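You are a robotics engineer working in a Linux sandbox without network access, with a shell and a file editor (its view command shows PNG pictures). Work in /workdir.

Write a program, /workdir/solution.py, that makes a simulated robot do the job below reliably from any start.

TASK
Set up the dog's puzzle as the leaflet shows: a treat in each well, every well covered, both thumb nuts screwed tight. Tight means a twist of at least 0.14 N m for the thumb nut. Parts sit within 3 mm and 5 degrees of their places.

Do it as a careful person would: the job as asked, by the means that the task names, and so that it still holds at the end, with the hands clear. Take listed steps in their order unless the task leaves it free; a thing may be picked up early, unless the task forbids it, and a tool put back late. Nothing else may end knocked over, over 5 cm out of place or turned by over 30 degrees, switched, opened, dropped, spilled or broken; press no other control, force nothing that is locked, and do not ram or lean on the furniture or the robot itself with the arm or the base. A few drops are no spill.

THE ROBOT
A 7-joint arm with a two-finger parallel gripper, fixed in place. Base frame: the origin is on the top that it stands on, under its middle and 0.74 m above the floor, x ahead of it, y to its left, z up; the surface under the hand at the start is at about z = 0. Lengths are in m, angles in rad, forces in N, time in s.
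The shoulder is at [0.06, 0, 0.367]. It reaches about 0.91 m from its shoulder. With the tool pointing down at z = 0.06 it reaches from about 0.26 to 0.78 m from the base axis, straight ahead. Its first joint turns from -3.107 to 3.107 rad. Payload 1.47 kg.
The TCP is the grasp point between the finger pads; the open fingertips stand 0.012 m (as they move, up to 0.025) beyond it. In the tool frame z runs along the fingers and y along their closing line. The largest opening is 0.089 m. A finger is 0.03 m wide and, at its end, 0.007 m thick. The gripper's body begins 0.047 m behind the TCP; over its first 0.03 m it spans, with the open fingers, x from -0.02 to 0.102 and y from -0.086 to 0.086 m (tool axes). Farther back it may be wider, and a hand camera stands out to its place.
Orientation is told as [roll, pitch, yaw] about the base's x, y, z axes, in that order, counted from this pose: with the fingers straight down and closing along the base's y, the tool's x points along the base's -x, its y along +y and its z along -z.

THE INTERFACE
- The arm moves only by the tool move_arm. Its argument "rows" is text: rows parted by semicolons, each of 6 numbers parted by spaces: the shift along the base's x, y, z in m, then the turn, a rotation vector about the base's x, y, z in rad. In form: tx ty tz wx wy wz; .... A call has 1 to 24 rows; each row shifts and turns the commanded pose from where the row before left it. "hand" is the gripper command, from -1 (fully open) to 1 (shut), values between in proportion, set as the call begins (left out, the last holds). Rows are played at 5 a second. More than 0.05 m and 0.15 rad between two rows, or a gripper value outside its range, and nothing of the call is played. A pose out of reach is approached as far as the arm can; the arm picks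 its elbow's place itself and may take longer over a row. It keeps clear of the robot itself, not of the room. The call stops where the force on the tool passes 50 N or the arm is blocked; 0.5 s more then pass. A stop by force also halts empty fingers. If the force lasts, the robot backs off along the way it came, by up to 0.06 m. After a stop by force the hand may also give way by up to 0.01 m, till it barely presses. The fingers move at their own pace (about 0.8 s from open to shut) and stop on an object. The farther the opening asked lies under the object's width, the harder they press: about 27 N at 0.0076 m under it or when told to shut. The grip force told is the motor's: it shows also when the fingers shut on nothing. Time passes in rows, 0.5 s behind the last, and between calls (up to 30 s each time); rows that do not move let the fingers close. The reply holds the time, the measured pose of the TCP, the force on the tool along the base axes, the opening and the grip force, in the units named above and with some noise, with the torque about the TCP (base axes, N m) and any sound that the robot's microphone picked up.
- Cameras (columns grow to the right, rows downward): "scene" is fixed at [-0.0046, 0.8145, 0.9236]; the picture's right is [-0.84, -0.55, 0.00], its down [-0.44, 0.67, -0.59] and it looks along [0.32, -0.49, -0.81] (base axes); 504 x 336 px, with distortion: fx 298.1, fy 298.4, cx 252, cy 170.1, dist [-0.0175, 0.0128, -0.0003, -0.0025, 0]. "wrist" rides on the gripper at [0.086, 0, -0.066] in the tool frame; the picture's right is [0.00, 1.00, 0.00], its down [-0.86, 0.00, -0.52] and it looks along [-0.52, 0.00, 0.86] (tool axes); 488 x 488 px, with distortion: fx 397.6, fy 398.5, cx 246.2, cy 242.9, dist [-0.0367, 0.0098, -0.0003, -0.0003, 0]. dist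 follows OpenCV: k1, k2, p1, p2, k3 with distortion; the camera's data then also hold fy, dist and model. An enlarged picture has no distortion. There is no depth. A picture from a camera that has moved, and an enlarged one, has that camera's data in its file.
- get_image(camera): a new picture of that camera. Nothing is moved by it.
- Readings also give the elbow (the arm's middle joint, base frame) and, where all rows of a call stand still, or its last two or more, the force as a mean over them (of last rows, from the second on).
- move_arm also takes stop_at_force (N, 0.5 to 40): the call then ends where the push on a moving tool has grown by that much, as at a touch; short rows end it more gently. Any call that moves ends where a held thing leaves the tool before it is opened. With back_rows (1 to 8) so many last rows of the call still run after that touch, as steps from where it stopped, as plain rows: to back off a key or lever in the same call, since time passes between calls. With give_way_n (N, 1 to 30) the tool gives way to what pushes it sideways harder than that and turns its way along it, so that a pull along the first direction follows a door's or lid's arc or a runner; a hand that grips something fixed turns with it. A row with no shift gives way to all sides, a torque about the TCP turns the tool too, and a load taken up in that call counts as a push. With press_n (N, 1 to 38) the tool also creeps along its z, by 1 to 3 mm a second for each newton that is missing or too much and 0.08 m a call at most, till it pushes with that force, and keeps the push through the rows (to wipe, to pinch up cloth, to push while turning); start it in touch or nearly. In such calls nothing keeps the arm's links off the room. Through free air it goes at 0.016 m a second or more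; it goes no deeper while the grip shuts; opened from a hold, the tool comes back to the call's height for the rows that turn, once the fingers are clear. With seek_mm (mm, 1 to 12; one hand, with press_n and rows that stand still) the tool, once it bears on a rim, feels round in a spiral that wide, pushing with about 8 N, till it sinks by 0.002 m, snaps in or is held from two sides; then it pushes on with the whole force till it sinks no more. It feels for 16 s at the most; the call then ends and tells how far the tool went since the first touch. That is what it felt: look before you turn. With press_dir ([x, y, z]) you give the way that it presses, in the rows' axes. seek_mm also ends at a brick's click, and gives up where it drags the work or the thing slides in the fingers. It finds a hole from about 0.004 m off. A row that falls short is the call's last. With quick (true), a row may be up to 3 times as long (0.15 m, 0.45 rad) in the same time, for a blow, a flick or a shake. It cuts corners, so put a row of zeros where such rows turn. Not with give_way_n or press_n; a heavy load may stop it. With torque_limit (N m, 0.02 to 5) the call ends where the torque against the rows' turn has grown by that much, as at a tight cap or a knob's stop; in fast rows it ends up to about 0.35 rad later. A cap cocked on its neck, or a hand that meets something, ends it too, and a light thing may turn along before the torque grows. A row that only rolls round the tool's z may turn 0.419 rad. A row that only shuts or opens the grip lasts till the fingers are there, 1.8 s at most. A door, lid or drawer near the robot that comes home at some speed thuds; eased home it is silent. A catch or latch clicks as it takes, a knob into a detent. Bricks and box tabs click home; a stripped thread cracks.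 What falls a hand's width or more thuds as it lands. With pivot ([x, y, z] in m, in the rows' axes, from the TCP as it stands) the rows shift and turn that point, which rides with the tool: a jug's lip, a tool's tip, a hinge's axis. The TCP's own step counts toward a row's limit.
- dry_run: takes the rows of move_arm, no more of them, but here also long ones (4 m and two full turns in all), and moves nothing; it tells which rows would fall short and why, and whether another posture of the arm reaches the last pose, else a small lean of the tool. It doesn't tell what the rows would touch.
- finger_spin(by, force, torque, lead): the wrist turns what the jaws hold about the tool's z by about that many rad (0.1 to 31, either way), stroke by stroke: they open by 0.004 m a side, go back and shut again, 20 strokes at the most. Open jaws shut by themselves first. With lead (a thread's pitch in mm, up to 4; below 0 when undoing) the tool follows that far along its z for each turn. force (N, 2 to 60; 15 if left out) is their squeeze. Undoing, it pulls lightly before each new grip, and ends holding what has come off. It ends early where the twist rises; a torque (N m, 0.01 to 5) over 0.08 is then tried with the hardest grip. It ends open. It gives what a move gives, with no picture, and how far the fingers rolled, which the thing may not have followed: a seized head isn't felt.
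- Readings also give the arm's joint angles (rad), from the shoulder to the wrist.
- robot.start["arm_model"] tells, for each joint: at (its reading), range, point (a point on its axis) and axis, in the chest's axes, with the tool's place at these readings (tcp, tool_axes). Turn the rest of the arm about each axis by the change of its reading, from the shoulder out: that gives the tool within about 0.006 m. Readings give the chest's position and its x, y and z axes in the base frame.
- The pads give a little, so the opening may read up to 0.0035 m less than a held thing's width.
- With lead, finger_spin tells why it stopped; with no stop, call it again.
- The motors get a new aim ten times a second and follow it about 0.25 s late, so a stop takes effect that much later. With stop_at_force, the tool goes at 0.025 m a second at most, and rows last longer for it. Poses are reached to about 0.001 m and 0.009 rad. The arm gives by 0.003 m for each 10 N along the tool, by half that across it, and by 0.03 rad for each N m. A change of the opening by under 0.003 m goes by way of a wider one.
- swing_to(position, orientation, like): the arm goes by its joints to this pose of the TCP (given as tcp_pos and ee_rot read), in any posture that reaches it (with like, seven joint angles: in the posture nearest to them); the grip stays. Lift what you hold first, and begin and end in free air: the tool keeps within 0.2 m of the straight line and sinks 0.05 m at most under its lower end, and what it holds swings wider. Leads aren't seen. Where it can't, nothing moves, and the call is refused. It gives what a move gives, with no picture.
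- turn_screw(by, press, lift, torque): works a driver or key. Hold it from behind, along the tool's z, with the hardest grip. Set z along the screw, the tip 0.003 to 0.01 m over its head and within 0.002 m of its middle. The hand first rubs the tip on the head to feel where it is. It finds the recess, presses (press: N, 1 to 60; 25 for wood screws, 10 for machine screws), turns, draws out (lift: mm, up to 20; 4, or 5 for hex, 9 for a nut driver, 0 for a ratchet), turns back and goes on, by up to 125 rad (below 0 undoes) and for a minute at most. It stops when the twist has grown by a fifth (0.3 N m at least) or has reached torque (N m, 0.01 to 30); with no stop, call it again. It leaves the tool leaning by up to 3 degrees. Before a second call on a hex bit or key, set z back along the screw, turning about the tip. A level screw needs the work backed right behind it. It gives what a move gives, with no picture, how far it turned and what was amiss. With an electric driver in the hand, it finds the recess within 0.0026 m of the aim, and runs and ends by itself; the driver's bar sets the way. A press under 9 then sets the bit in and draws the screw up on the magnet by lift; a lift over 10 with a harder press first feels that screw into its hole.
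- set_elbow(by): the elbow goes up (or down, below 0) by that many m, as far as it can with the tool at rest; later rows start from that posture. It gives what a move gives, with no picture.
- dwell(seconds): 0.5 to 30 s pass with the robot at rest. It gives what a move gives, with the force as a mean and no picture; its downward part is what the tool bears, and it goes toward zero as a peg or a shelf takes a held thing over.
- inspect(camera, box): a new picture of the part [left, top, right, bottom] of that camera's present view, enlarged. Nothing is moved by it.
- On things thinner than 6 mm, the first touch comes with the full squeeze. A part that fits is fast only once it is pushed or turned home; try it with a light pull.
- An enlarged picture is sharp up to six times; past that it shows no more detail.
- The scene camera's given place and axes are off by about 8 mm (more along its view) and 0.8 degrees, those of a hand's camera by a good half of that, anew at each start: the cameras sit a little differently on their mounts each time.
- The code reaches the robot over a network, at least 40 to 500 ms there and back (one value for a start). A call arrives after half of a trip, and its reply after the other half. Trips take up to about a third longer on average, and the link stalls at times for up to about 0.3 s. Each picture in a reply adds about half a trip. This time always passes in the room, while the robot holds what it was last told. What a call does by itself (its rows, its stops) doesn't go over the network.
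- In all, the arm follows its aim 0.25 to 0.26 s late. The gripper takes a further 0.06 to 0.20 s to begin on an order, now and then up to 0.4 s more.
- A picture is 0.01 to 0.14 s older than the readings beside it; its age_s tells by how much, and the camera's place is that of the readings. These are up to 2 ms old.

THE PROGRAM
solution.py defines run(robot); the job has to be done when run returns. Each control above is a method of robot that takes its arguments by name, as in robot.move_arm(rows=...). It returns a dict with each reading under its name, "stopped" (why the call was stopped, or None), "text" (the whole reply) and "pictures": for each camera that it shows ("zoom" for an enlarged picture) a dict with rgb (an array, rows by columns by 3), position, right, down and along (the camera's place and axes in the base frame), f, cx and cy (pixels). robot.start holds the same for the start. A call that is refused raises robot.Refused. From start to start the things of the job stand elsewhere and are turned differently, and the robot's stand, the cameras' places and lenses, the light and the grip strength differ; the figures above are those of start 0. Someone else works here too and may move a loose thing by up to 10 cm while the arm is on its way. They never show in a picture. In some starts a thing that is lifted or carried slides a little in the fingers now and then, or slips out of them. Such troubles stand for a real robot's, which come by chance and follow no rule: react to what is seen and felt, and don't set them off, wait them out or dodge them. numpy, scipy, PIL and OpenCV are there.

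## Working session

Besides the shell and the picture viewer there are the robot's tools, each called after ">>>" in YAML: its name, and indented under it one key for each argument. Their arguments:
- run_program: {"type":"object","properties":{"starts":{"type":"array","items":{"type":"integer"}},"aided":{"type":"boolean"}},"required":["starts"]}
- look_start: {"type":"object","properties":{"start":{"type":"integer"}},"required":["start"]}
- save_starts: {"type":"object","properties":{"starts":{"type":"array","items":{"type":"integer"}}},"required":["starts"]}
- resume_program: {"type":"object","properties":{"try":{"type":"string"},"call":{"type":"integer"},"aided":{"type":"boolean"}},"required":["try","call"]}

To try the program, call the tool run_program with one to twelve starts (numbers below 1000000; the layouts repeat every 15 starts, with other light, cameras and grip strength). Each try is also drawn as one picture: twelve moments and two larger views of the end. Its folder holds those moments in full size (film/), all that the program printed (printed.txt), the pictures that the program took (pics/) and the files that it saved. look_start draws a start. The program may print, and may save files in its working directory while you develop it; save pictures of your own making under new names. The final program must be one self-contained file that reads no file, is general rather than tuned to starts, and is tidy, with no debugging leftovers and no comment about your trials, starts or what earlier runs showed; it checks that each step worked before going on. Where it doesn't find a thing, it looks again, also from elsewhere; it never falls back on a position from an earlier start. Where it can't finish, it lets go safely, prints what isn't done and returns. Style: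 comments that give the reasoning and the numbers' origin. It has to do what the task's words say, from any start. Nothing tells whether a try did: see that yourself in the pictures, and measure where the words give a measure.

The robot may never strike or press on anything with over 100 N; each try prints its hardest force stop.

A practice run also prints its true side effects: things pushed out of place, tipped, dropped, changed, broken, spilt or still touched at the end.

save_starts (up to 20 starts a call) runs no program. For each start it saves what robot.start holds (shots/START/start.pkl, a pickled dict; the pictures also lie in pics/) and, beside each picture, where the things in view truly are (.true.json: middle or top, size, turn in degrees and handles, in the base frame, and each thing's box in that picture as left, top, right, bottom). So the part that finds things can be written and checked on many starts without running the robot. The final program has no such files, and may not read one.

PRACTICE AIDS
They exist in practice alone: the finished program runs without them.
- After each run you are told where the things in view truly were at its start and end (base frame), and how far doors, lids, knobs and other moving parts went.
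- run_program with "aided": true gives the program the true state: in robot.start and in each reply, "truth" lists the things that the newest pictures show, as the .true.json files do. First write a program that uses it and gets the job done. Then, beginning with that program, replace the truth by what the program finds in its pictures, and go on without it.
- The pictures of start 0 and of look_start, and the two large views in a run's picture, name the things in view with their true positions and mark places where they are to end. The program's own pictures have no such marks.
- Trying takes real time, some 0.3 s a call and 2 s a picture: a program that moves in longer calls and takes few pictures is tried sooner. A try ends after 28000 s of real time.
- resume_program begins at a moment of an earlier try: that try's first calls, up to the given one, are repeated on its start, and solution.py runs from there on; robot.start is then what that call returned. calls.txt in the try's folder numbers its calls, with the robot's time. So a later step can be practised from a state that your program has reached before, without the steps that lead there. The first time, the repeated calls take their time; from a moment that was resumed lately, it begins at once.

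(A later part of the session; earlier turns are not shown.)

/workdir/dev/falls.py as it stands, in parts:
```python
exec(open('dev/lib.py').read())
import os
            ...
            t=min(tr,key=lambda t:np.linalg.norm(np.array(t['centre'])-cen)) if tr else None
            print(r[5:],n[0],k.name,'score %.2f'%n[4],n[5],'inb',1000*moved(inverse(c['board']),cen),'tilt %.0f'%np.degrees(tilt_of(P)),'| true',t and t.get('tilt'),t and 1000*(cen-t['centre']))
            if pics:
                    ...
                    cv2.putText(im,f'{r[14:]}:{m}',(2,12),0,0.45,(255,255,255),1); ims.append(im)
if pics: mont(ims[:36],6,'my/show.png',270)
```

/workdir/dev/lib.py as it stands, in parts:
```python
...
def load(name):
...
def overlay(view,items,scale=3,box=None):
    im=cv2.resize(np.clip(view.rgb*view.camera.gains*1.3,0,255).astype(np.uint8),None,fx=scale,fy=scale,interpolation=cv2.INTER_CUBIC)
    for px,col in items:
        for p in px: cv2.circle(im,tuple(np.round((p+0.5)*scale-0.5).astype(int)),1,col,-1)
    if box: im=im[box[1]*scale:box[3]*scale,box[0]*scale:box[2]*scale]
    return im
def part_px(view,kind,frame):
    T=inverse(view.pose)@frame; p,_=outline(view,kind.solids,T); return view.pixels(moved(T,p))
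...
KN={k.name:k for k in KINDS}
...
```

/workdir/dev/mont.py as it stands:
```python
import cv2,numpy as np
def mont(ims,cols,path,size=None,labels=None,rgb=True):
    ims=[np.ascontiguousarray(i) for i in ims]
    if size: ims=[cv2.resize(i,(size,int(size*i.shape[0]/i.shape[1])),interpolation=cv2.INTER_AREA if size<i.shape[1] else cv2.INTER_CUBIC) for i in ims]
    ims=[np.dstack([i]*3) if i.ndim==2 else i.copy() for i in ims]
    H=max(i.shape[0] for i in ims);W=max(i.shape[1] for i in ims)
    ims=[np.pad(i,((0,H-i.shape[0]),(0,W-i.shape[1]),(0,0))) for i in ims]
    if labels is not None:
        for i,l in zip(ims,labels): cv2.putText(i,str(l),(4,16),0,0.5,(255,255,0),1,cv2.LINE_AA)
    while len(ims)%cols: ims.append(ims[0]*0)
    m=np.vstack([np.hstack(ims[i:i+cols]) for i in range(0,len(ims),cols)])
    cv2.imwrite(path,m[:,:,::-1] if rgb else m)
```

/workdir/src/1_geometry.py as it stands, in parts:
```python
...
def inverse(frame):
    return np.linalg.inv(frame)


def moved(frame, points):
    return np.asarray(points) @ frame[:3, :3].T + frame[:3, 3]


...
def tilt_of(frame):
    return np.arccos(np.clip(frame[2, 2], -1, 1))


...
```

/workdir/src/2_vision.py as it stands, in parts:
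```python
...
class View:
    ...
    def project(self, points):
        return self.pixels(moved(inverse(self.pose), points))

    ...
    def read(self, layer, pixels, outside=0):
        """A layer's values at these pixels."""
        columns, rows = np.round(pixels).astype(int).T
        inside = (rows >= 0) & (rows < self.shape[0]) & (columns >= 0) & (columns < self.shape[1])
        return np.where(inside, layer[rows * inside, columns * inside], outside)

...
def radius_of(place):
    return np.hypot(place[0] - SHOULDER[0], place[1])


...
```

>>> run_program:
  starts: [48,45,43,31,34,52,51,47]
  aided: true

```text
start 48: the program ran to its end; ended at 678 s after 345 calls; force stops 0; side effects: none; picture: runs/028_start48/film.png
truly, at the start (base frame, m): puzzle board middle [0.443, -0.147, 0.025], turned -46.0 degrees; bone treat middle [0.381, 0.237, 0.008], turned 162.0 degrees; bone treat middle [0.228, 0.047, 0.012], turned -50.0 degrees; bone treat middle [0.197, -0.139, 0.008], turned 139.0 degrees; bone treat middle [0.334, 0.055, 0.012], turned 23.0 degrees; bone treat middle [0.279, -0.191, 0.008], turned -173.0 degrees; puzzle slider middle [0.32, -0.313, 0.014], turned 86.0 degrees; swing cover middle [0.577, -0.409, 0.015], turned -115.0 degrees; puzzle slider middle [0.726, -0.17, 0.014], turned 17.0 degrees; swing cover middle [0.707, -0.298, 0.015], turned 155.0 degrees; bone block middle [0.492, 0.018, 0.016], turned -65.0 degrees; thumb nut middle [0.444, 0.114, 0.008], turned 124.0 degrees; thumb nut middle [0.193, 0.212, 0.008], turned -171.0 degrees; dog puzzle leaflet middle [0.618, 0.123, 0.133], turned -45.0 degrees; treat tray middle [0.251, 0.039, 0.005], turned -45.0 degrees
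truly, at the end (base frame, m): puzzle board middle [0.443, -0.147, 0.025], turned -46.0 degrees; bone treat middle [0.446, -0.09, 0.017], turned -47.0 degrees; bone treat middle [0.414, -0.175, 0.017], turned 133.0 degrees; bone treat middle [0.245, -0.187, 0.011], turned -109.0 degrees; bone treat middle [0.365, -0.129, 0.017], turned -46.0 degrees; bone treat middle [0.459, -0.227, 0.017], turned -46.0 degrees; puzzle slider middle [0.32, -0.313, 0.014], turned 86.0 degrees; swing cover middle [0.577, -0.409, 0.015], turned -115.0 degrees; puzzle slider middle [0.726, -0.17, 0.014], turned 17.0 degrees; swing cover middle [0.707, -0.298, 0.015], turned 155.0 degrees; bone block middle [0.492, 0.018, 0.016], turned -65.0 degrees; thumb nut middle [0.444, 0.114, 0.008], turned 124.0 degrees; treat tray middle [0.251, 0.039, 0.005], turned -45.0 degrees
208 setback the treat was not found where it fell
244 setback the treat has been moved
253 setback the treat has been moved
287 setback the treat has been moved
294 setback the treat has been moved
303 setback the treat has been moved
311 setback the treat has been moved
319 setback the treat has been moved
329 setback the treat has been moved
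337 setback the treat has been moved
344 setback the treat has been moved
Stopped: the treat has been moved. Not done: treat in the back right well, left slider, right slider, bone block, left swing cover, right swing cover, left thumb nut, right thumb nut

start 45: the program ran to its end; ended at 2231 s after 941 calls; force stops 0; side effects: none; picture: runs/028_start45/film.png
truly, at the start (base frame, m): puzzle board middle [0.301, 0.297, 0.025], turned -89.0 degrees; bone treat middle [0.224, 0.683, 0.008], turned 106.0 degrees; bone treat middle [0.155, 0.23, 0.008], turned 106.0 degrees; bone treat middle [0.222, 0.552, 0.012], turned 90.0 degrees; bone treat middle [0.158, 0.383, 0.008], turned -61.0 degrees; bone treat middle [0.144, 0.493, 0.008], turned 103.0 degrees; puzzle slider middle [0.449, -0.118, 0.014], turned 28.0 degrees; swing cover middle [0.179, -0.131, 0.015], turned 22.0 degrees; puzzle slider middle [0.212, 0.048, 0.014], turned 122.0 degrees; swing cover middle [0.411, 0.042, 0.015], turned 57.0 degrees; bone block middle [0.463, 0.222, 0.016], turned -95.0 degrees; thumb nut middle [0.418, 0.679, 0.008], turned -134.0 degrees; thumb nut middle [0.477, 0.461, 0.008], turned -92.0 degrees; treat tray middle [0.313, 0.533, 0.005], turned -90.0 degrees
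truly, at the end (base frame, m): puzzle board middle [0.301, 0.297, 0.025], turned -89.0 degrees; puzzle slider middle [0.258, 0.227, 0.046], turned 91.0 degrees; swing cover middle [0.343, 0.233, 0.047], turned 91.0 degrees; puzzle slider middle [0.257, 0.363, 0.046], turned 91.0 degrees; swing cover middle [0.341, 0.362, 0.047], turned -89.0 degrees; bone block middle [0.257, 0.297, 0.048], turned -89.0 degrees; thumb nut middle [0.344, 0.193, 0.049], turned 51.0 degrees; thumb nut middle [0.341, 0.402, 0.049], turned -38.0 degrees; treat tray middle [0.313, 0.533, 0.005], turned -90.0 degrees; dog puzzle leaflet middle [0.621, 0.376, 0.133], turned -90.0 degrees
73 setback the arm fell short
230 setback the fingers missed the treat
251 setback the fingers met something over the treat
814 setback the thumb nut was not found as it had been
The puzzle is set up.

start 43: the program ran to its end; ended at 1948 s after 903 calls; force stops 0; side effects: none; picture: runs/028_start43/film.png
truly, at the start (base frame, m): puzzle board middle [0.35, 0.25, 0.025], turned 0.0 degrees; bone treat middle [0.398, 0.079, 0.008], turned 42.0 degrees; bone treat middle [0.27, 0.04, 0.008], turned 172.0 degrees; bone treat middle [0.052, 0.308, 0.012], turned 43.0 degrees; bone treat middle [0.323, 0.375, 0.008], turned -141.0 degrees; bone treat middle [0.156, 0.391, 0.008], turned -131.0 degrees; puzzle slider middle [0.539, 0.074, 0.014], turned 148.0 degrees; swing cover middle [0.706, 0.206, 0.015], turned -46.0 degrees; puzzle slider middle [0.556, 0.221, 0.014], turned 21.0 degrees; swing cover middle [0.789, 0.381, 0.015], turned 23.0 degrees; bone block middle [0.591, 0.35, 0.016], turned 48.0 degrees; thumb nut middle [0.235, 0.387, 0.008], turned -44.0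 degrees; thumb nut middle [0.034, 0.467, 0.008], turned 43.0 degrees; treat tray middle [0.076, 0.281, 0.005], turned -13.0 degrees; dog puzzle leaflet middle [0.299, 0.55, 0.133], turned 4.0 degrees
truly, at the end (base frame, m): puzzle board middle [0.342, 0.244, 0.025], turned 3.0 degrees; puzzle slider middle [0.414, 0.204, 0.046], turned -177.0 degrees; swing cover middle [0.404, 0.289, 0.047], turned -176.0 degrees; puzzle slider middle [0.278, 0.196, 0.046], turned 4.0 degrees; swing cover middle [0.274, 0.281, 0.047], turned 2.0 degrees; bone block middle [0.346, 0.2, 0.048], turned 3.0 degrees; thumb nut middle [0.235, 0.279, 0.049], turned 86.0 degrees; thumb nut middle [0.39, 0.192, 0.049], turned -42.0 degrees; treat tray middle [0.076, 0.28, 0.005], turned -13.0 degrees; dog puzzle leaflet middle [0.299, 0.55, 0.133], turned 4.0 degrees
627 setback the thumb nut is off the axis that the hand turns about
761 setback the thumb nut cannot be reached
784 setback the thumb nut cannot be reached
833 setback the thumb nut cannot be reached
856 setback the thumb nut cannot be reached
879 setback the thumb nut cannot be reached
902 setback the thumb nut cannot be reached
Stopped: the thumb nut cannot be reached. Not done: right thumb nut

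start 31: the program ran to its end; ended at 1424 s after 631 calls; force stops 0; side effects: none; picture: runs/028_start31/film.png
truly, at the start (base frame, m): puzzle board middle [0.333, -0.163, 0.025], turned 141.0 degrees; bone treat middle [0.38, 0.111, 0.008], turned 154.0 degrees; bone treat middle [0.239, 0.201, 0.012], turned 124.0 degrees; bone treat middle [0.185, 0.284, 0.008], turned 175.0 degrees; bone treat middle [0.537, 0.022, 0.008], turned 175.0 degrees; bone treat middle [0.474, -0.019, 0.008], turned 96.0 degrees; puzzle slider middle [0.645, -0.361, 0.014], turned -60.0 degrees; swing cover middle [0.598, -0.504, 0.015], turned -161.0 degrees; puzzle slider middle [0.547, -0.261, 0.014], turned 32.0 degrees; swing cover middle [0.639, -0.186, 0.015], turned 148.0 degrees; bone block middle [0.774, -0.293, 0.016], turned 70.0 degrees; thumb nut middle [0.465, 0.068, 0.008], turned -168.0 degrees; thumb nut middle [0.352, 0.249, 0.008], turned 124.0 degrees; dog puzzle leaflet middle [0.644, 0.137, 0.133], turned -45.0 degrees; treat tray middle [0.222, 0.12, 0.005], turned -43.0 degrees
truly, at the end (base frame, m): puzzle board middle [0.333, -0.163, 0.025], turned 141.0 degrees; bone treat middle [0.361, -0.131, 0.017], turned -38.0 degrees; bone treat middle [0.339, -0.221, 0.017], turned 141.0 degrees; bone treat middle [0.279, -0.168, 0.017], turned 141.0 degrees; puzzle slider middle [0.307, -0.087, 0.046], turned -39.0 degrees; swing cover middle [0.598, -0.504, 0.015], turned -161.0 degrees; puzzle slider middle [0.414, -0.174, 0.046], turned -39.0 degrees; swing cover middle [0.639, -0.186, 0.015], turned 148.0 degrees; bone block middle [0.248, -0.33, 0.016], turned 30.0 degrees; thumb nut middle [0.465, 0.068, 0.008],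 turned -168.0 degrees; thumb nut middle [0.352, 0.249, 0.008], turned 124.0 degrees
440 setback the bone block has been moved
525 setback the bone block cannot be reached
543 setback the bone block cannot be reached
563 setback the bone block cannot be reached
584 setback the bone block cannot be reached
607 setback the bone block cannot be reached
630 setback the bone block cannot be reached
Stopped: the bone block cannot be reached. Not done: bone block, left swing cover, right swing cover, left thumb nut, right thumb nut

start 34: the program ran to its end; ended at 1882 s after 847 calls; force stops 0; side effects: none; picture: runs/028_start34/film.png
truly, at the start (base frame, m): puzzle board middle [0.431, 0.123, 0.025], turned -40.0 degrees; bone treat middle [0.593, 0.009, 0.008], turned 46.0 degrees; bone treat middle [0.337, -0.043, 0.008], turned 67.0 degrees; bone treat middle [0.61, 0.263, 0.012], turned 137.0 degrees; bone treat middle [0.642, 0.052, 0.008], turned -106.0 degrees; bone treat middle [0.385, -0.12, 0.008], turned -108.0 degrees; puzzle slider middle [0.175, 0.108, 0.014], turned -7.0 degrees; swing cover middle [0.142, -0.15, 0.015], turned -146.0 degrees; puzzle slider middle [0.247, 0.002, 0.014], turned 79.0 degrees; swing cover middle [0.181, -0.281, 0.015], turned 108.0 degrees; bone block middle [0.29, -0.164, 0.016], turned -114.0 degrees; thumb nut middle [0.737, 0.355, 0.008], turned -124.0 degrees; thumb nut middle [0.783, 0.322, 0.008], turned -61.0 degrees; dog puzzle leaflet middle [0.681, -0.112, 0.133], turned -135.0 degrees; treat tray middle [0.589, 0.283, 0.005], turned -139.0 degrees
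truly, at the end (base frame, m): puzzle board middle [0.431, 0.122, 0.025], turned -40.0 degrees; puzzle slider middle [0.454, 0.046, 0.046], turned -41.0 degrees; swing cover middle [0.507, 0.112, 0.047], turned 140.0 degrees; puzzle slider middle [0.35, 0.134, 0.046], turned 140.0 degrees; swing cover middle [0.408, 0.196, 0.047], turned -41.0 degrees; bone block middle [0.403, 0.089, 0.048], turned -40.0 degrees; thumb nut middle [0.378, 0.222, 0.049], turned 61.0 degrees; thumb nut middle [0.538, 0.086, 0.049], turned 5.0 degrees; treat tray middle [0.589, 0.283, 0.005], turned -139.0 degrees; dog puzzle leaflet middle [0.681, -0.112, 0.133], turned -135.0 degrees
335 setback the slider has been moved
The puzzle is set up.

start 52: the program ran to its end; ended at 509 s after 258 calls; force stops 0; side effects: none; picture: runs/028_start52/film.png
truly, at the start (base frame, m): puzzle board middle [0.453, -0.117, 0.025], turned -45.0 degrees; bone treat middle [0.207, 0.28, 0.008], turned 136.0 degrees; bone treat middle [0.265, 0.074, 0.012], turned -62.0 degrees; bone treat middle [0.501, 0.021, 0.008], turned 94.0 degrees; bone treat middle [0.311, -0.026, 0.008], turned 50.0 degrees; bone treat middle [0.587, -0.023, 0.008], turned -141.0 degrees; puzzle slider middle [0.32, -0.203, 0.014], turned -150.0 degrees; swing cover middle [0.571, -0.452, 0.015], turned -101.0 degrees; puzzle slider middle [0.382, -0.362, 0.014], turned 91.0 degrees; swing cover middle [0.708, -0.296, 0.015], turned -145.0 degrees; bone block middle [0.672, -0.106, 0.016], turned 0.0 degrees; thumb nut middle [0.171, 0.12, 0.008], turned -58.0 degrees; thumb nut middle [0.381, 0.237, 0.008], turned -66.0 degrees; dog puzzle leaflet middle [0.66, 0.155, 0.133], turned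 -46.0 degrees; treat tray middle [0.286, 0.074, 0.005], turned -45.0 degrees
truly, at the end (base frame, m): puzzle board middle [0.453, -0.117, 0.025], turned -45.0 degrees; bone treat middle [0.207, 0.28, 0.008], turned 136.0 degrees; bone treat middle [0.423, -0.149, 0.02], turned -108.0 degrees; bone treat middle [0.501, 0.021, 0.008], turned 94.0 degrees; bone treat middle [0.374, -0.099, 0.017], turned -45.0 degrees; bone treat middle [0.587, -0.023, 0.008], turned -141.0 degrees; puzzle slider middle [0.32, -0.203, 0.014], turned -150.0 degrees; swing cover middle [0.571, -0.452, 0.015], turned -101.0 degrees; puzzle slider middle [0.382, -0.362, 0.014], turned 91.0 degrees; swing cover middle [0.708, -0.296, 0.015], turned -145.0 degrees; bone block middle [0.672, -0.106, 0.016], turned 0.0 degrees; thumb nut middle [0.171, 0.12, 0.008], turned -58.0 degrees; treat tray middle [0.286, 0.074, 0.005], turned -45.0 degrees; dog puzzle leaflet middle [0.66, 0.155, 0.133], turned -46.0 degrees
115 setback the treat cannot be reached
136 setback the treat cannot be reached
161 setback the fingers missed the treat
186 setback the fingers missed the treat
211 setback the fingers missed the treat
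234 setback the treat cannot be reached
257 setback the treat cannot be reached
Stopped: the treat cannot be reached. Not done: treat in the front middle well, treat in the front right well, treat in the back left well, treat in the back right well, left slider, right slider, bone block, left swing cover, right swing cover, left thumb nut, right thumb nut

start 51: the program ran to its end; ended at 701 s after 355 calls; force stops 0; side effects: none; picture: runs/028_start51/film.png
truly, at the start (base frame, m): puzzle board middle [0.539, -0.247, 0.025], turned -54.0 degrees; bone treat middle [0.364, 0.078, 0.012], turned -178.0 degrees; bone treat middle [0.493, 0.15, 0.008], turned 156.0 degrees; bone treat middle [0.214, 0.21, 0.008], turned 151.0 degrees; bone treat middle [0.418, 0.34, 0.008], turned 130.0 degrees; bone treat middle [0.443, 0.201, 0.008], turned -2.0 degrees; puzzle slider middle [0.751, -0.332, 0.014], turned 30.0 degrees; swing cover middle [0.647, -0.489, 0.015], turned -17.0 degrees; puzzle slider middle [0.516, 0.059, 0.014], turned 93.0 degrees; swing cover middle [0.63, -0.009, 0.015], turned -66.0 degrees; bone block middle [0.443, -0.003, 0.016], turned 38.0 degrees; thumb nut middle [0.2, -0.118, 0.008], turned 1.0 degrees; thumb nut middle [0.294, -0.168, 0.008], turned 62.0 degrees
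truly, at the end (base frame, m): puzzle board middle [0.539, -0.247, 0.025], turned -54.0 degrees; bone treat middle [0.465, -0.218, 0.017], turned 126.0 degrees; bone treat middle [0.506, -0.272, 0.017], turned 126.0 degrees; bone treat middle [0.551, -0.19, 0.017], turned -53.0 degrees; bone treat middle [0.418, 0.34, 0.008], turned 130.0 degrees; bone treat middle [0.545, -0.327, 0.017], turned 126.0 degrees; puzzle slider middle [0.751, -0.332, 0.014], turned 30.0 degrees; swing cover middle [0.647, -0.489, 0.015], turned -17.0 degrees; puzzle slider middle [0.516, 0.059, 0.014], turned 93.0 degrees; swing cover middle [0.63, -0.009, 0.015], turned -66.0 degrees; bone block middle [0.443, -0.003, 0.016], turned 38.0 degrees; thumb nut middle [0.2, -0.118, 0.008], turned 1.0 degrees; thumb nut middle [0.294, -0.168, 0.008], turned 62.0 degrees; dog puzzle leaflet middle [0.652, 0.217, 0.133], turned -46.0 degrees; treat tray middle [0.336, 0.1, 0.005], turned -47.0 degrees
223 setback the treat cannot be reached
227 setback the treat cannot be reached
326 setback the treat cannot be reached
330 setback the treat cannot be reached
335 setback the treat cannot be reached
340 setback the treat cannot be reached
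343 setback the treat cannot be reached
347 setback the treat cannot be reached
351 setback the treat cannot be reached
354 setback the treat cannot be reached
Stopped: the treat cannot be reached. Not done: treat in the back right well, left slider, right slider, bone block, left swing cover, right swing cover, left thumb nut, right thumb nut

start 47: the program ran to its end; ended at 826 s after 387 calls; force stops 0; side effects: none; picture: runs/028_start47/film.png
truly, at the start (base frame, m): puzzle board middle [0.389, -0.035, 0.025], turned -45.0 degrees; bone treat middle [0.234, 0.386, 0.008], turned 41.0 degrees; bone treat middle [0.365, 0.203, 0.008], turned -178.0 degrees; bone treat middle [0.184, -0.169, 0.008], turned -88.0 degrees; bone treat middle [0.401, 0.134, 0.008], turned 49.0 degrees; bone treat middle [0.542, 0.029, 0.008], turned 81.0 degrees; puzzle slider middle [0.39, -0.241, 0.014], turned -52.0 degrees; swing cover middle [0.809, -0.273, 0.015], turned -169.0 degrees; puzzle slider middle [0.514, -0.208, 0.014], turned -105.0 degrees; swing cover middle [0.792, -0.108, 0.015], turned -169.0 degrees; bone block middle [0.632, -0.075, 0.016], turned 20.0 degrees; thumb nut middle [0.356, 0.272, 0.008], turned -46.0 degrees; dog puzzle leaflet middle [0.617, 0.197, 0.133], turned -45.0 degrees; treat tray middle [0.216, 0.145, 0.005], turned -45.0 degrees
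truly, at the end (base frame, m): puzzle board middle [0.389, -0.035, 0.025], turned -45.0 degrees; bone treat middle [0.407, 0.078, 0.011], turned 135.0 degrees; bone treat middle [0.359, -0.067, 0.017], turned 134.0 degrees; bone treat middle [0.184, -0.169, 0.008], turned -88.0 degrees; bone treat middle [0.392, 0.02, 0.017], turned 135.0 degrees; bone treat middle [0.311, -0.018, 0.017], turned -45.0 degrees; puzzle slider middle [0.39, -0.241, 0.014], turned -52.0 degrees; swing cover middle [0.809, -0.273, 0.015], turned -169.0 degrees; puzzle slider middle [0.514, -0.208, 0.014], turned -105.0 degrees; swing cover middle [0.792, -0.108, 0.015], turned -169.0 degrees; bone block middle [0.632, -0.075, 0.016], turned 20.0 degrees; thumb nut middle [0.356, 0.272, 0.008], turned -46.0 degrees; dog puzzle leaflet middle [0.617, 0.197, 0.133], turned -45.0 degrees; treat tray middle [0.216, 0.145, 0.005], turned -45.0 degrees
80 setback the treat cannot be reached
100 setback the treat cannot be reached
118 setback the treat cannot be reached
138 setback the treat cannot be reached
158 setback the treat cannot be reached
172 setback the treat has fallen into a well
255 setback the treat cannot be reached
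276 setback the treat cannot be reached
299 setback the treat cannot be reached
320 setback the treat cannot be reached
342 setback the treat cannot be reached
364 setback the treat cannot be reached
386 setback the treat cannot be reached
Stopped: the treat cannot be reached. Not done: treat in the front right well, treat in the back right well, left slider, right slider, bone block, left swing cover, right swing cover, left thumb nut, right thumb nut
```

```bash
cd /workdir && cat > dev/ends.py <<'E'
# last pictures of runs that stopped, with what the program believed
exec(open('dev/lib.py').read())
import os
ims=[]
for a in sys.argv[1:]:
    run,n=a.split(':'); n=int(n)
    L,cam,V=load(run)
    ns=[x for x in L['notes'] if x[1] in('fallen','measure') and x[0]<=n][-1]
    k=KN[ns[2]]; P=ns[3]; cen=moved(P,(k.corners.min(0)+k.corners.max(0))/2)
    b=[c['board'] for c in L['cases'] if c['n']<=n][-1]
    print(run,ns[:3],'at',np.round(cen,3).tolist(),'r %.2f'%radius_of(cen),'inb',1000*moved(inverse(b),cen),'tilt %.0f'%np.degrees(tilt_of(P)),'xaxis in board',np.round((inverse(b)@P)[:3,0],2).tolist())
    for m in [m for m in V if m<=ns[0]][-2:]:
        v=V[m]; x,y=v.project(cen[None])[0].astype(int); h=110
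        x=np.clip(x,h,488-h); y=np.clip(y,h,488-h)
        im=overlay(v,[(part_px(v,k,P),(255,0,255))],2,(x-h,y-h,x+h,y+h)); cv2.putText(im,f'{run[9:]}:{m}',(2,22),0,0.8,(255,255,255),2); ims.append(im)
mont(ims,6,'my/show.png',260)
E
python3 dev/ends.py 028_start48:208 028_start48:344 028_start43:902 028_start31:630 028_start52:115 028_start52:257 028_start51:354 028_start47:100 028_start47:386; python3 dev/falls.py 028 | awk '{print}' | wc -l
```

```text
028_start48 [208, 'fallen', 'treat'] at [0.294, -0.183, 0.149] r 0.30 inb [ -76.1 -131.5  148.1] tilt 64 xaxis in board [0.77, -0.52, -0.38]
028_start48 [344, 'measure', 'treat'] at [0.247, -0.186, 0.008] r 0.26 inb [-107.8 -167.7    7.2] tilt 0 xaxis in board [-0.45, 0.89, -0.0]
028_start43 [895, 'fallen', 'thumb nut'] at [0.39, 0.193, 0.049] r 0.38 inb [ 44.3 -53.9  48.3] tilt 171 xaxis in board [-0.98, 0.1, 0.16]
028_start31 [623, 'fallen', 'bone block'] at [0.251, -0.331, 0.013] r 0.38 inb [-41.2 182.3  12.8] tilt 179 xaxis in board [-0.36, -0.93, -0.0]
028_start52 [108, 'fallen', 'treat'] at [0.422, -0.146, 0.021] r 0.39 inb [ -0.7 -43.3  20. ] tilt 90 xaxis in board [0.43, -0.81, -0.4]
028_start52 [250, 'fallen', 'treat'] at [0.423, -0.148, 0.022] r 0.39 inb [  0.6 -43.6  20.9] tilt 91 xaxis in board [-0.43, 0.8, -0.42]
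028_start51 [354, 'measure', 'treat'] at [0.418, 0.34, 0.008] r 0.49 inb [-544.6  248.5    7.7] tilt 0 xaxis in board [-1.0, -0.05, -0.0]
028_start47 [94, 'fallen', 'treat'] at [0.399, 0.017, 0.029] r 0.34 inb [-29.8  44.2  28.8] tilt 52 xaxis in board [0.61, -0.1, 0.78]
028_start47 [379, 'fallen', 'treat'] at [0.407, 0.078, 0.011] r 0.36 inb [-66.6  93.2  10.5] tilt 90 xaxis in board [1.0, -0.0, -0.02]
72
```

View /workdir/my/show.png

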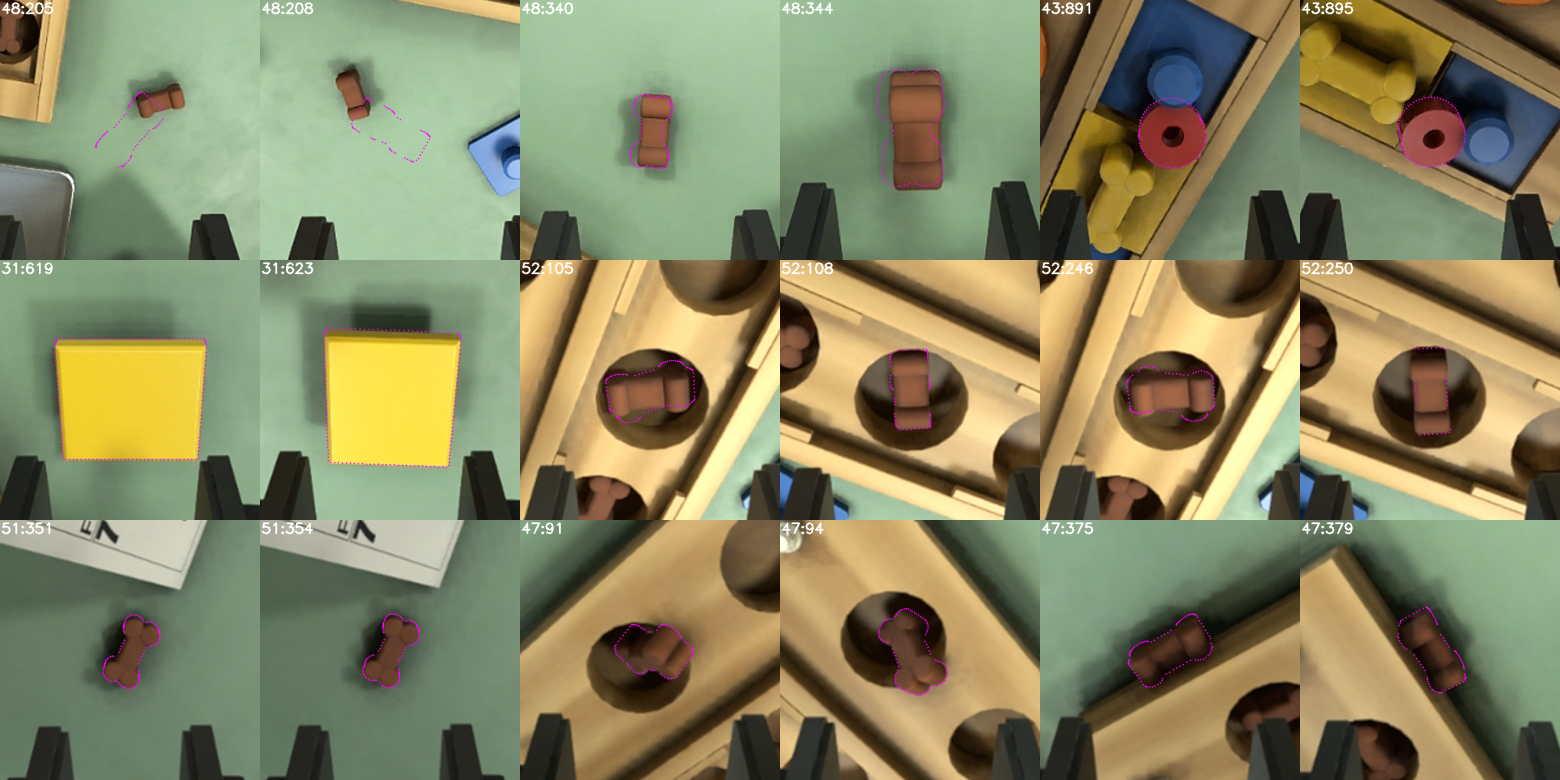

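```bash
cd /workdir && ls && wc -l src/*.py dev/*.py && cat mk.sh
```

```text
__pycache__
dev
mk.sh
my
pics
runs
shots
solution.py
src
start0
   309 src/1_geometry.py
   487 src/2_vision.py
   332 src/3_motion.py
   398 src/4_scene.py
   575 src/5_job.py
   415 dev/2_vision_old.py
    51 dev/ba2.py
    59 dev/ba_board.py
    58 dev/ba_parts.py
    21 dev/col.py
    22 dev/drop.py
    27 dev/e1.py
    29 dev/e2.py
    22 dev/e3.py
    25 dev/e4.py
    27 dev/e5.py
    16 dev/e6.py
    10 dev/e7.py
    11 dev/e8.py
    16 dev/ends.py
    23 dev/falls.py
    24 dev/geo.py
    57 dev/hooks.py
    27 dev/hues.py
    21 dev/kin.py
    15 dev/lag.py
    50 dev/lib.py
    45 dev/lib0.py
    12 dev/mont.py
    22 dev/obst.py
    13 dev/picks.py
    11 dev/post.py
    32 dev/show.py
     3 dev/skip.py
    15 dev/slips.py
    11 dev/spin.py
     9 dev/sub.py
    30 dev/t_cal.py
    17 dev/t_fallen.py
    29 dev/t_fitted.py
    23 dev/t_held.py
    23 dev/t_held2.py
    39 dev/t_held3.py
    27 dev/t_leaflet.py
    22 dev/t_mount.py
    28 dev/t_pinv.py
    22 dev/t_reach.py
    28 dev/t_survey.py
    16 dev/v_fail.py
    14 dev/v_fitted.py
    13 dev/v_held.py
  3631 total
#!/bin/bash
cd /workdir
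if [ "$1" = dev ]; then cat src/*.py $2 dev/hooks.py > solution.py; else cat src/*.py | grep -v '^ *note(' > solution.py; fi
python3 -m py_compile solution.py
```

```bash
cd /workdir && cat src/1_geometry.py
```

```text
"""Sets up the dog's puzzle in the order of its leaflet.

The leaflet's steps: a treat into each of the five wells; a slider in at the middle of the
channel and along to the left; the other one along to the right; the bone block between them;
a swing cover onto each stud; a thumb nut onto each stud, screwed tight.

Everything is found with the hand's camera, by fitting models of the parts to its pictures.
Lengths are in m, angles in rad and forces in N; a pose is a 4 x 4 matrix.
"""
import contextlib
import itertools
from dataclasses import dataclass

import cv2
import numpy as np
from scipy import ndimage
from scipy.spatial.transform import Rotation


class Setback(Exception):
    """A step did not work; it can be tried again."""


class Stuck(Exception):
    """The job cannot be taken further."""


# ------------------------------------------------------------------------------------ poses

def pose(place=(0, 0, 0), yaw=0.0, lean=0.0, roll=0.0):
    result = np.eye(4)
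    result[:3, :3] = Rotation.from_euler("xyz", [roll, lean, yaw]).as_matrix()
    result[:3, 3] = place
    return result


DOWN = np.diag([-1.0, 1.0, -1.0, 1.0])  # the tool's axes when ee_rot reads zero


def tool_pose(place, yaw, lean=0.0, roll=0.0):
    """The lean is about the fingers' closing line; above zero it raises the camera's side."""
    return pose(place, yaw, lean, roll) @ DOWN


def twist(six):
    """The pose made of a shift and a rotation vector."""
    result = pose(six[:3])
    result[:3, :3] = Rotation.from_rotvec(six[3:]).as_matrix()
    return result


def inverse(frame):
    return np.linalg.inv(frame)


def moved(frame, points):
    return np.asarray(points) @ frame[:3, :3].T + frame[:3, 3]


def raised(frame, height):
    return pose((0, 0, height)) @ frame


def backed(tool, distance):
    """The tool pose drawn back along its fingers."""
    return tool @ pose((0, 0, -distance))


def turn_between(first, second):
    return Rotation.from_matrix(second[:3, :3] @ first[:3, :3].T).as_rotvec()


def apart(first, second):
    """The horizontal distance between two poses."""
    return np.linalg.norm(first[:2, 3] - second[:2, 3])


def yaw_of(frame):
    return np.arctan2(frame[1, 0], frame[0, 0])


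def tilt_of(frame):
    return np.arccos(np.clip(frame[2, 2], -1, 1))


def wrap(angle, period=2 * np.pi):
    return (angle + period / 2) % period - period / 2


# ----------------------------------------------------------------------------------- shapes
# The sizes of the board, the parts and the leaflet were measured in enlarged pictures taken
# from several sides. A solid is the convex hull of its corners.

def disc(radius, z, x=0.0, y=0.0, corners=32):
    angles = np.linspace(0, 2 * np.pi, corners, endpoint=False)
    return np.c_[x + radius * np.cos(angles), y + radius * np.sin(angles), np.full(corners, z)]


def turned(profile, x=0.0, y=0.0, corners=32):
    """A round solid from its (radius, height) pairs."""
    return np.vstack([disc(radius, z, x, y, corners) for radius, z in profile])


def cuboid(xs, ys, zs):
    return np.array(list(itertools.product(xs, ys, zs)), float)


def knob(foot, top):
    return turned([(0.012, foot), (0.012, top - 0.004), (0.009, top)])


def bone(half_length, half_width, radius, waist, foot, top):
    """A bar with two round lobes at either end."""
    profile = [(radius - 0.0006, foot), (radius, foot + 0.0006), (radius, top - 0.002), (radius - 0.002, top)]
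    return [cuboid((-half_length, half_length), (-waist, waist), (foot + 0.001, top - 0.0015))] + [
        turned(profile, i * half_length, j * half_width, 16) for i in (-1, 1) for j in (-1, 1)]


FROM_BELOW = 1.1  # fingers that lean further against a part no longer clear its base


@dataclass(eq=False)
class Kind:
    """A kind of part. Its frame lies in the middle of its foot, under the place to grip."""
    name: str
    base: list        # solids that the fingers stay above
    handle: list      # solids that the fingers take
    round: bool       # whether the handle can be taken from any side
    symmetry: float   # the turn after which it looks the same; 0 for any turn
    tip: float        # the fingertips' height over its foot when it is taken for fitting
    hue: tuple        # in degrees, once the picture is balanced on the table's green
    saturation: float  # the least

    def __post_init__(self):
        self.solids = self.base + self.handle
        self.corners = np.vstack(self.solids)
        self.height = self.corners[:, 2].max()
        self.handle_foot = min(solid[:, 2].min() for solid in self.handle)

    def taken_by(self, grip):
        """The corners of what a tool posed so in its frame closes on: from below, that is its base."""
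        return np.vstack(self.base if self.base and tilt_of(grip @ DOWN) > FROM_BELOW else self.handle)

    def width(self, grip):
        return np.ptp(self.taken_by(grip) @ grip[:3, 1])


# A treat is taken by its upper half, so that it hangs into the well before it is let go.
TREAT = Kind("treat", [], bone(0.0132, 0.0046, 0.0058, 0.0058, 0, 0.016),
             False, np.pi, 0.007, (11, 30), 0.36)
# On the slider and the block the fingertips stay over the channel's lips, 10.6 mm high.
SLIDER = Kind("slider", [np.vstack([cuboid((-0.0309, 0.0309), (-0.027, 0.027), (0, 0.005)),
                                    cuboid((-0.0271, 0.0271), (-0.0299, 0.0299), (0, 0.005))])],
              [knob(0.005, 0.027)], True, np.pi, 0.0125, (195, 240), 0.25)
BLOCK = Kind("bone block", [cuboid((-0.0334, 0.0334), (-0.030, 0.030), (0, 0.009))],
             bone(0.0187, 0.0058, 0.0072, 0.007, 0.009, 0.0307), False, np.pi, 0.014, (42, 58), 0.6)
COVER_ARM = 0.065  # from the cover's knob to its eye
COVER = Kind("swing cover", [turned([(0.030, 0), (0.030, 0.007)]),
                             turned([(0.015, 0), (0.015, 0.007)], COVER_ARM),
                             cuboid((0.025, 0.058), (-0.011, 0.011), (0, 0.007))],
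             [knob(0.007, 0.029)], True, 2 * np.pi, 0.011, (17, 33), 0.42)
NUT = Kind("thumb nut", [], [turned([(0.015, 0), (0.015, 0.013), (0.0125, 0.0162)])],
           True, 0, 0.003, (-15, 12), 0.36)
KINDS = (TREAT, SLIDER, BLOCK, COVER, NUT)


@dataclass(eq=False)
class Thing:
    kind: Kind
    pose: np.ndarray
    match: float = 1.0  # how well its model covered its patch of colour, 0 to 1
    tries: int = 0      # how often the hand has set out for it
    failed: tuple = ()  # the grips that the hand could not close on it
    fallen: bool = False  # whether it may lie on top of something, or not upright


# The board's frame is on the table under its middle: x runs along the channel, to the right as
# the leaflet draws it, and y towards the studs.
BOARD_X, BOARD_Y = 0.130, 0.085
DECK = 0.0315        # the level of the wells' rims, on which all covers lie
RAIL = 0.0421        # the top of the channel's rails and lips
RAIL_BACK = -0.001   # where the rails' half of the board ends
CHANNEL_Y, CHANNEL_END, CHANNEL_HALF = -0.043, 0.100, 0.031
LIP_START, LIP_HALF = 0.034, 0.0257
WELL_RADIUS, WELL_FLOOR = 0.0243, 0.009
WELLS = [(-0.068, CHANNEL_Y), (0.0, CHANNEL_Y), (0.068, CHANNEL_Y), (-0.040, 0.042), (0.040, 0.042)]
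STUDS = [(-0.105, 0.042), (0.105, 0.042)]
STUD_SHOULDER, STUD_TOP = 0.041, 0.0498
PITCH = 0.00125  # the standard one for a stud 8 mm thick

RAIL_SOLIDS = [
    cuboid((-BOARD_X, BOARD_X), (-BOARD_Y, CHANNEL_Y - CHANNEL_HALF), (DECK, RAIL)),
    cuboid((-BOARD_X, BOARD_X), (CHANNEL_Y + CHANNEL_HALF, RAIL_BACK), (DECK, RAIL)),
    cuboid((-BOARD_X, -CHANNEL_END), (-BOARD_Y, RAIL_BACK), (DECK, RAIL)),
    cuboid((CHANNEL_END, BOARD_X), (-BOARD_Y, RAIL_BACK), (DECK, RAIL)),
] + [cuboid((i * LIP_START, i * CHANNEL_END), CHANNEL_Y + j * np.array([LIP_HALF, CHANNEL_HALF]), (DECK, RAIL))
     for i in (-1, 1) for j in (-1, 1)]
BOARD_SOLIDS = [cuboid((-BOARD_X, BOARD_X), (-BOARD_Y, BOARD_Y), (0, DECK))] + RAIL_SOLIDS + [
    turned([(0.006, DECK), (0.006, STUD_SHOULDER), (0.003, STUD_TOP)], x, y, 8) for x, y in STUDS]


def along_edges(segments, spacing):
    """Points along straight edges, with the edges' directions."""
    points, directions = [], []
    for start, end in np.asarray(segments, float):
        length = np.linalg.norm(end - start)
        count = int(np.ceil(length / spacing))
        points.append(start + np.outer((np.arange(count) + 0.5) / count, end - start))
        directions.append(np.tile((end - start) / length, (count, 1)))
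    return np.vstack(points), np.vstack(directions)


def board_edges():
    """The edges that show from above: the wells' rims, the outline and the channel."""
    segments = [((-BOARD_X, y, z), (BOARD_X, y, z))
                for y, z in ((BOARD_Y, DECK), (RAIL_BACK, RAIL), (-BOARD_Y, RAIL))]
    for x, y in WELLS:
        rim = disc(WELL_RADIUS, DECK, x, y, 48)
        segments += zip(rim, np.roll(rim, -1, axis=0))
    for side in (-1, 1):
        x, end = side * BOARD_X, side * CHANNEL_END
        segments += [((x, 0.012, DECK), (x, BOARD_Y, DECK)),
                     ((x, -BOARD_Y, RAIL), (x, RAIL_BACK, RAIL)),
                     ((end, CHANNEL_Y - LIP_HALF, RAIL), (end, CHANNEL_Y + LIP_HALF, RAIL))]
        segments += [((side * LIP_START, y, RAIL), (end, y, RAIL))
                     for y in (CHANNEL_Y - LIP_HALF, CHANNEL_Y + LIP_HALF)]
    return along_edges(segments, 0.004)


BOARD_EDGES = board_edges()

TRAY_FLOOR, TRAY_RIM = 0.004, 0.010

# The leaflet's frame is in the middle of its front edge on the table, with y to its back. Its
# sheet leans back by 30 degrees over a flat foot; LEAFLET_SHEET has y up the sheet.
LEAFLET_HALF, LEAFLET_LENGTH, LEAFLET_DEPTH = 0.210, 0.306, 0.193
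LEAFLET_SHEET = pose(roll=np.radians(60))
# In tiles, so that the sheet can be drawn into a picture even when it reaches behind the camera.
LEAFLET_TILES = [cuboid((x, x + LEAFLET_HALF / 2), (y, y + LEAFLET_LENGTH / 4), (-0.004, 0))
                 for x in LEAFLET_HALF * np.arange(-1, 1, 0.5)
                 for y in LEAFLET_LENGTH * np.arange(0, 1, 0.25)]
LEAFLET_BACKING = [
    cuboid((-LEAFLET_HALF, LEAFLET_HALF), (0, LEAFLET_DEPTH), (0, 0.006)),  # its foot
    cuboid((-1.5, 1.5), (LEAFLET_DEPTH + 0.01, 1.0), (0, 2.0)),  # the wall that it stands before
]


@dataclass(eq=False)
class Slot:
    """A place on the board, in its frame, where the leaflet wants a part."""
    name: str
    kind: Kind
    pose: np.ndarray
    lying: np.ndarray = None  # where its part was let go of, or last seen, on the board
    tight: bool = False       # whether a nut's twist has risen
    done: bool = False


def leaflet_steps():
    sides = (("left", -1), ("right", 1))
    names = ("front left", "front middle", "front right", "back left", "back right")
    return ([Slot(f"treat in the {name} well", TREAT, pose((x, y, WELL_FLOOR)))
             for name, (x, y) in zip(names, WELLS)]
            + [Slot(f"{name} slider", SLIDER, pose((*WELLS[1 + side], DECK))) for name, side in sides]
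            + [Slot("bone block", BLOCK, pose((*WELLS[1], DECK)))]
            + [Slot(f"{name} swing cover", COVER, pose((*well, DECK), np.pi * (side < 0)))
               for (name, side), well in zip(sides, WELLS[3:])]
            + [Slot(f"{name} thumb nut", NUT, pose((*stud, STUD_SHOULDER)))
               for (name, _), stud in zip(sides, STUDS)])


# ------------------------------------------------------------------------------ robot's shape
SHOULDER = np.array([0.06, 0.0, 0.367])
FULL_GAP = 0.0888
FINGER_HALF = 0.015
CAMERA_PLACE = np.array([0.086, 0.0, -0.066])  # in the tool's frame
CAMERA_AXIS = np.array([-0.5176, 0.0, 0.8557])
STRAIGHT_DOWN = 0.544  # the lean at which the camera looks straight down


def tip_reach(gap):
    """How far the fingertips stand beyond the TCP, as felt by touching the table."""
    return np.interp(gap, [0, 0.022, 0.034, 0.045, 0.067, FULL_GAP],
                     [0.0246, 0.0252, 0.0247, 0.0238, 0.0196, 0.0123])


def finger_solids(gap):
    """Both fingers in the tool's frame: the thin end, the thick part and the links."""
    tip, half = tip_reach(gap), gap / 2
    steps = ((0.007, tip - 0.017, tip), (0.016, -0.030, tip - 0.017),
             (0.026, -0.047, -0.030), (0.042, -0.090, -0.047))
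    return [cuboid((-FINGER_HALF, FINGER_HALF), (side * half, side * (half + thick)), (top, end))
            for side in (-1, 1) for thick, top, end in steps]


HAND_SOLIDS = [
    cuboid((-0.021, 0.021), (-0.052, 0.052), (-0.080, -0.047)),  # the body's front
    cuboid((-0.036, 0.036), (-0.052, 0.052), (-0.135, -0.080)),  # the body's back
    cuboid((-0.064, -0.036), (-0.020, 0.020), (-0.135, -0.078)),  # the box on its side
    cuboid((0.066, 0.104), (-0.014, 0.014), (-0.088, -0.047)),  # the camera
    cuboid((0.036, 0.075), (-0.006, 0.006), (-0.115, -0.075)),  # the camera's stalk
]
STAND_SOLIDS = [
    cuboid((-0.155, 0.130), (-0.130, 0.225), (0.070, 0.100)),  # the plate under the arm
    cuboid((-0.105, 0.105), (-0.105, 0.105), (0.0, 0.070)),  # its foot
    cuboid((0.020, 0.100), (-0.040, 0.040), (0.100, 0.430)),  # the core of the arm's column
    cuboid((-0.165, -0.075), (0.125, 0.215), (0.100, 1.5)),  # the mast
]
```

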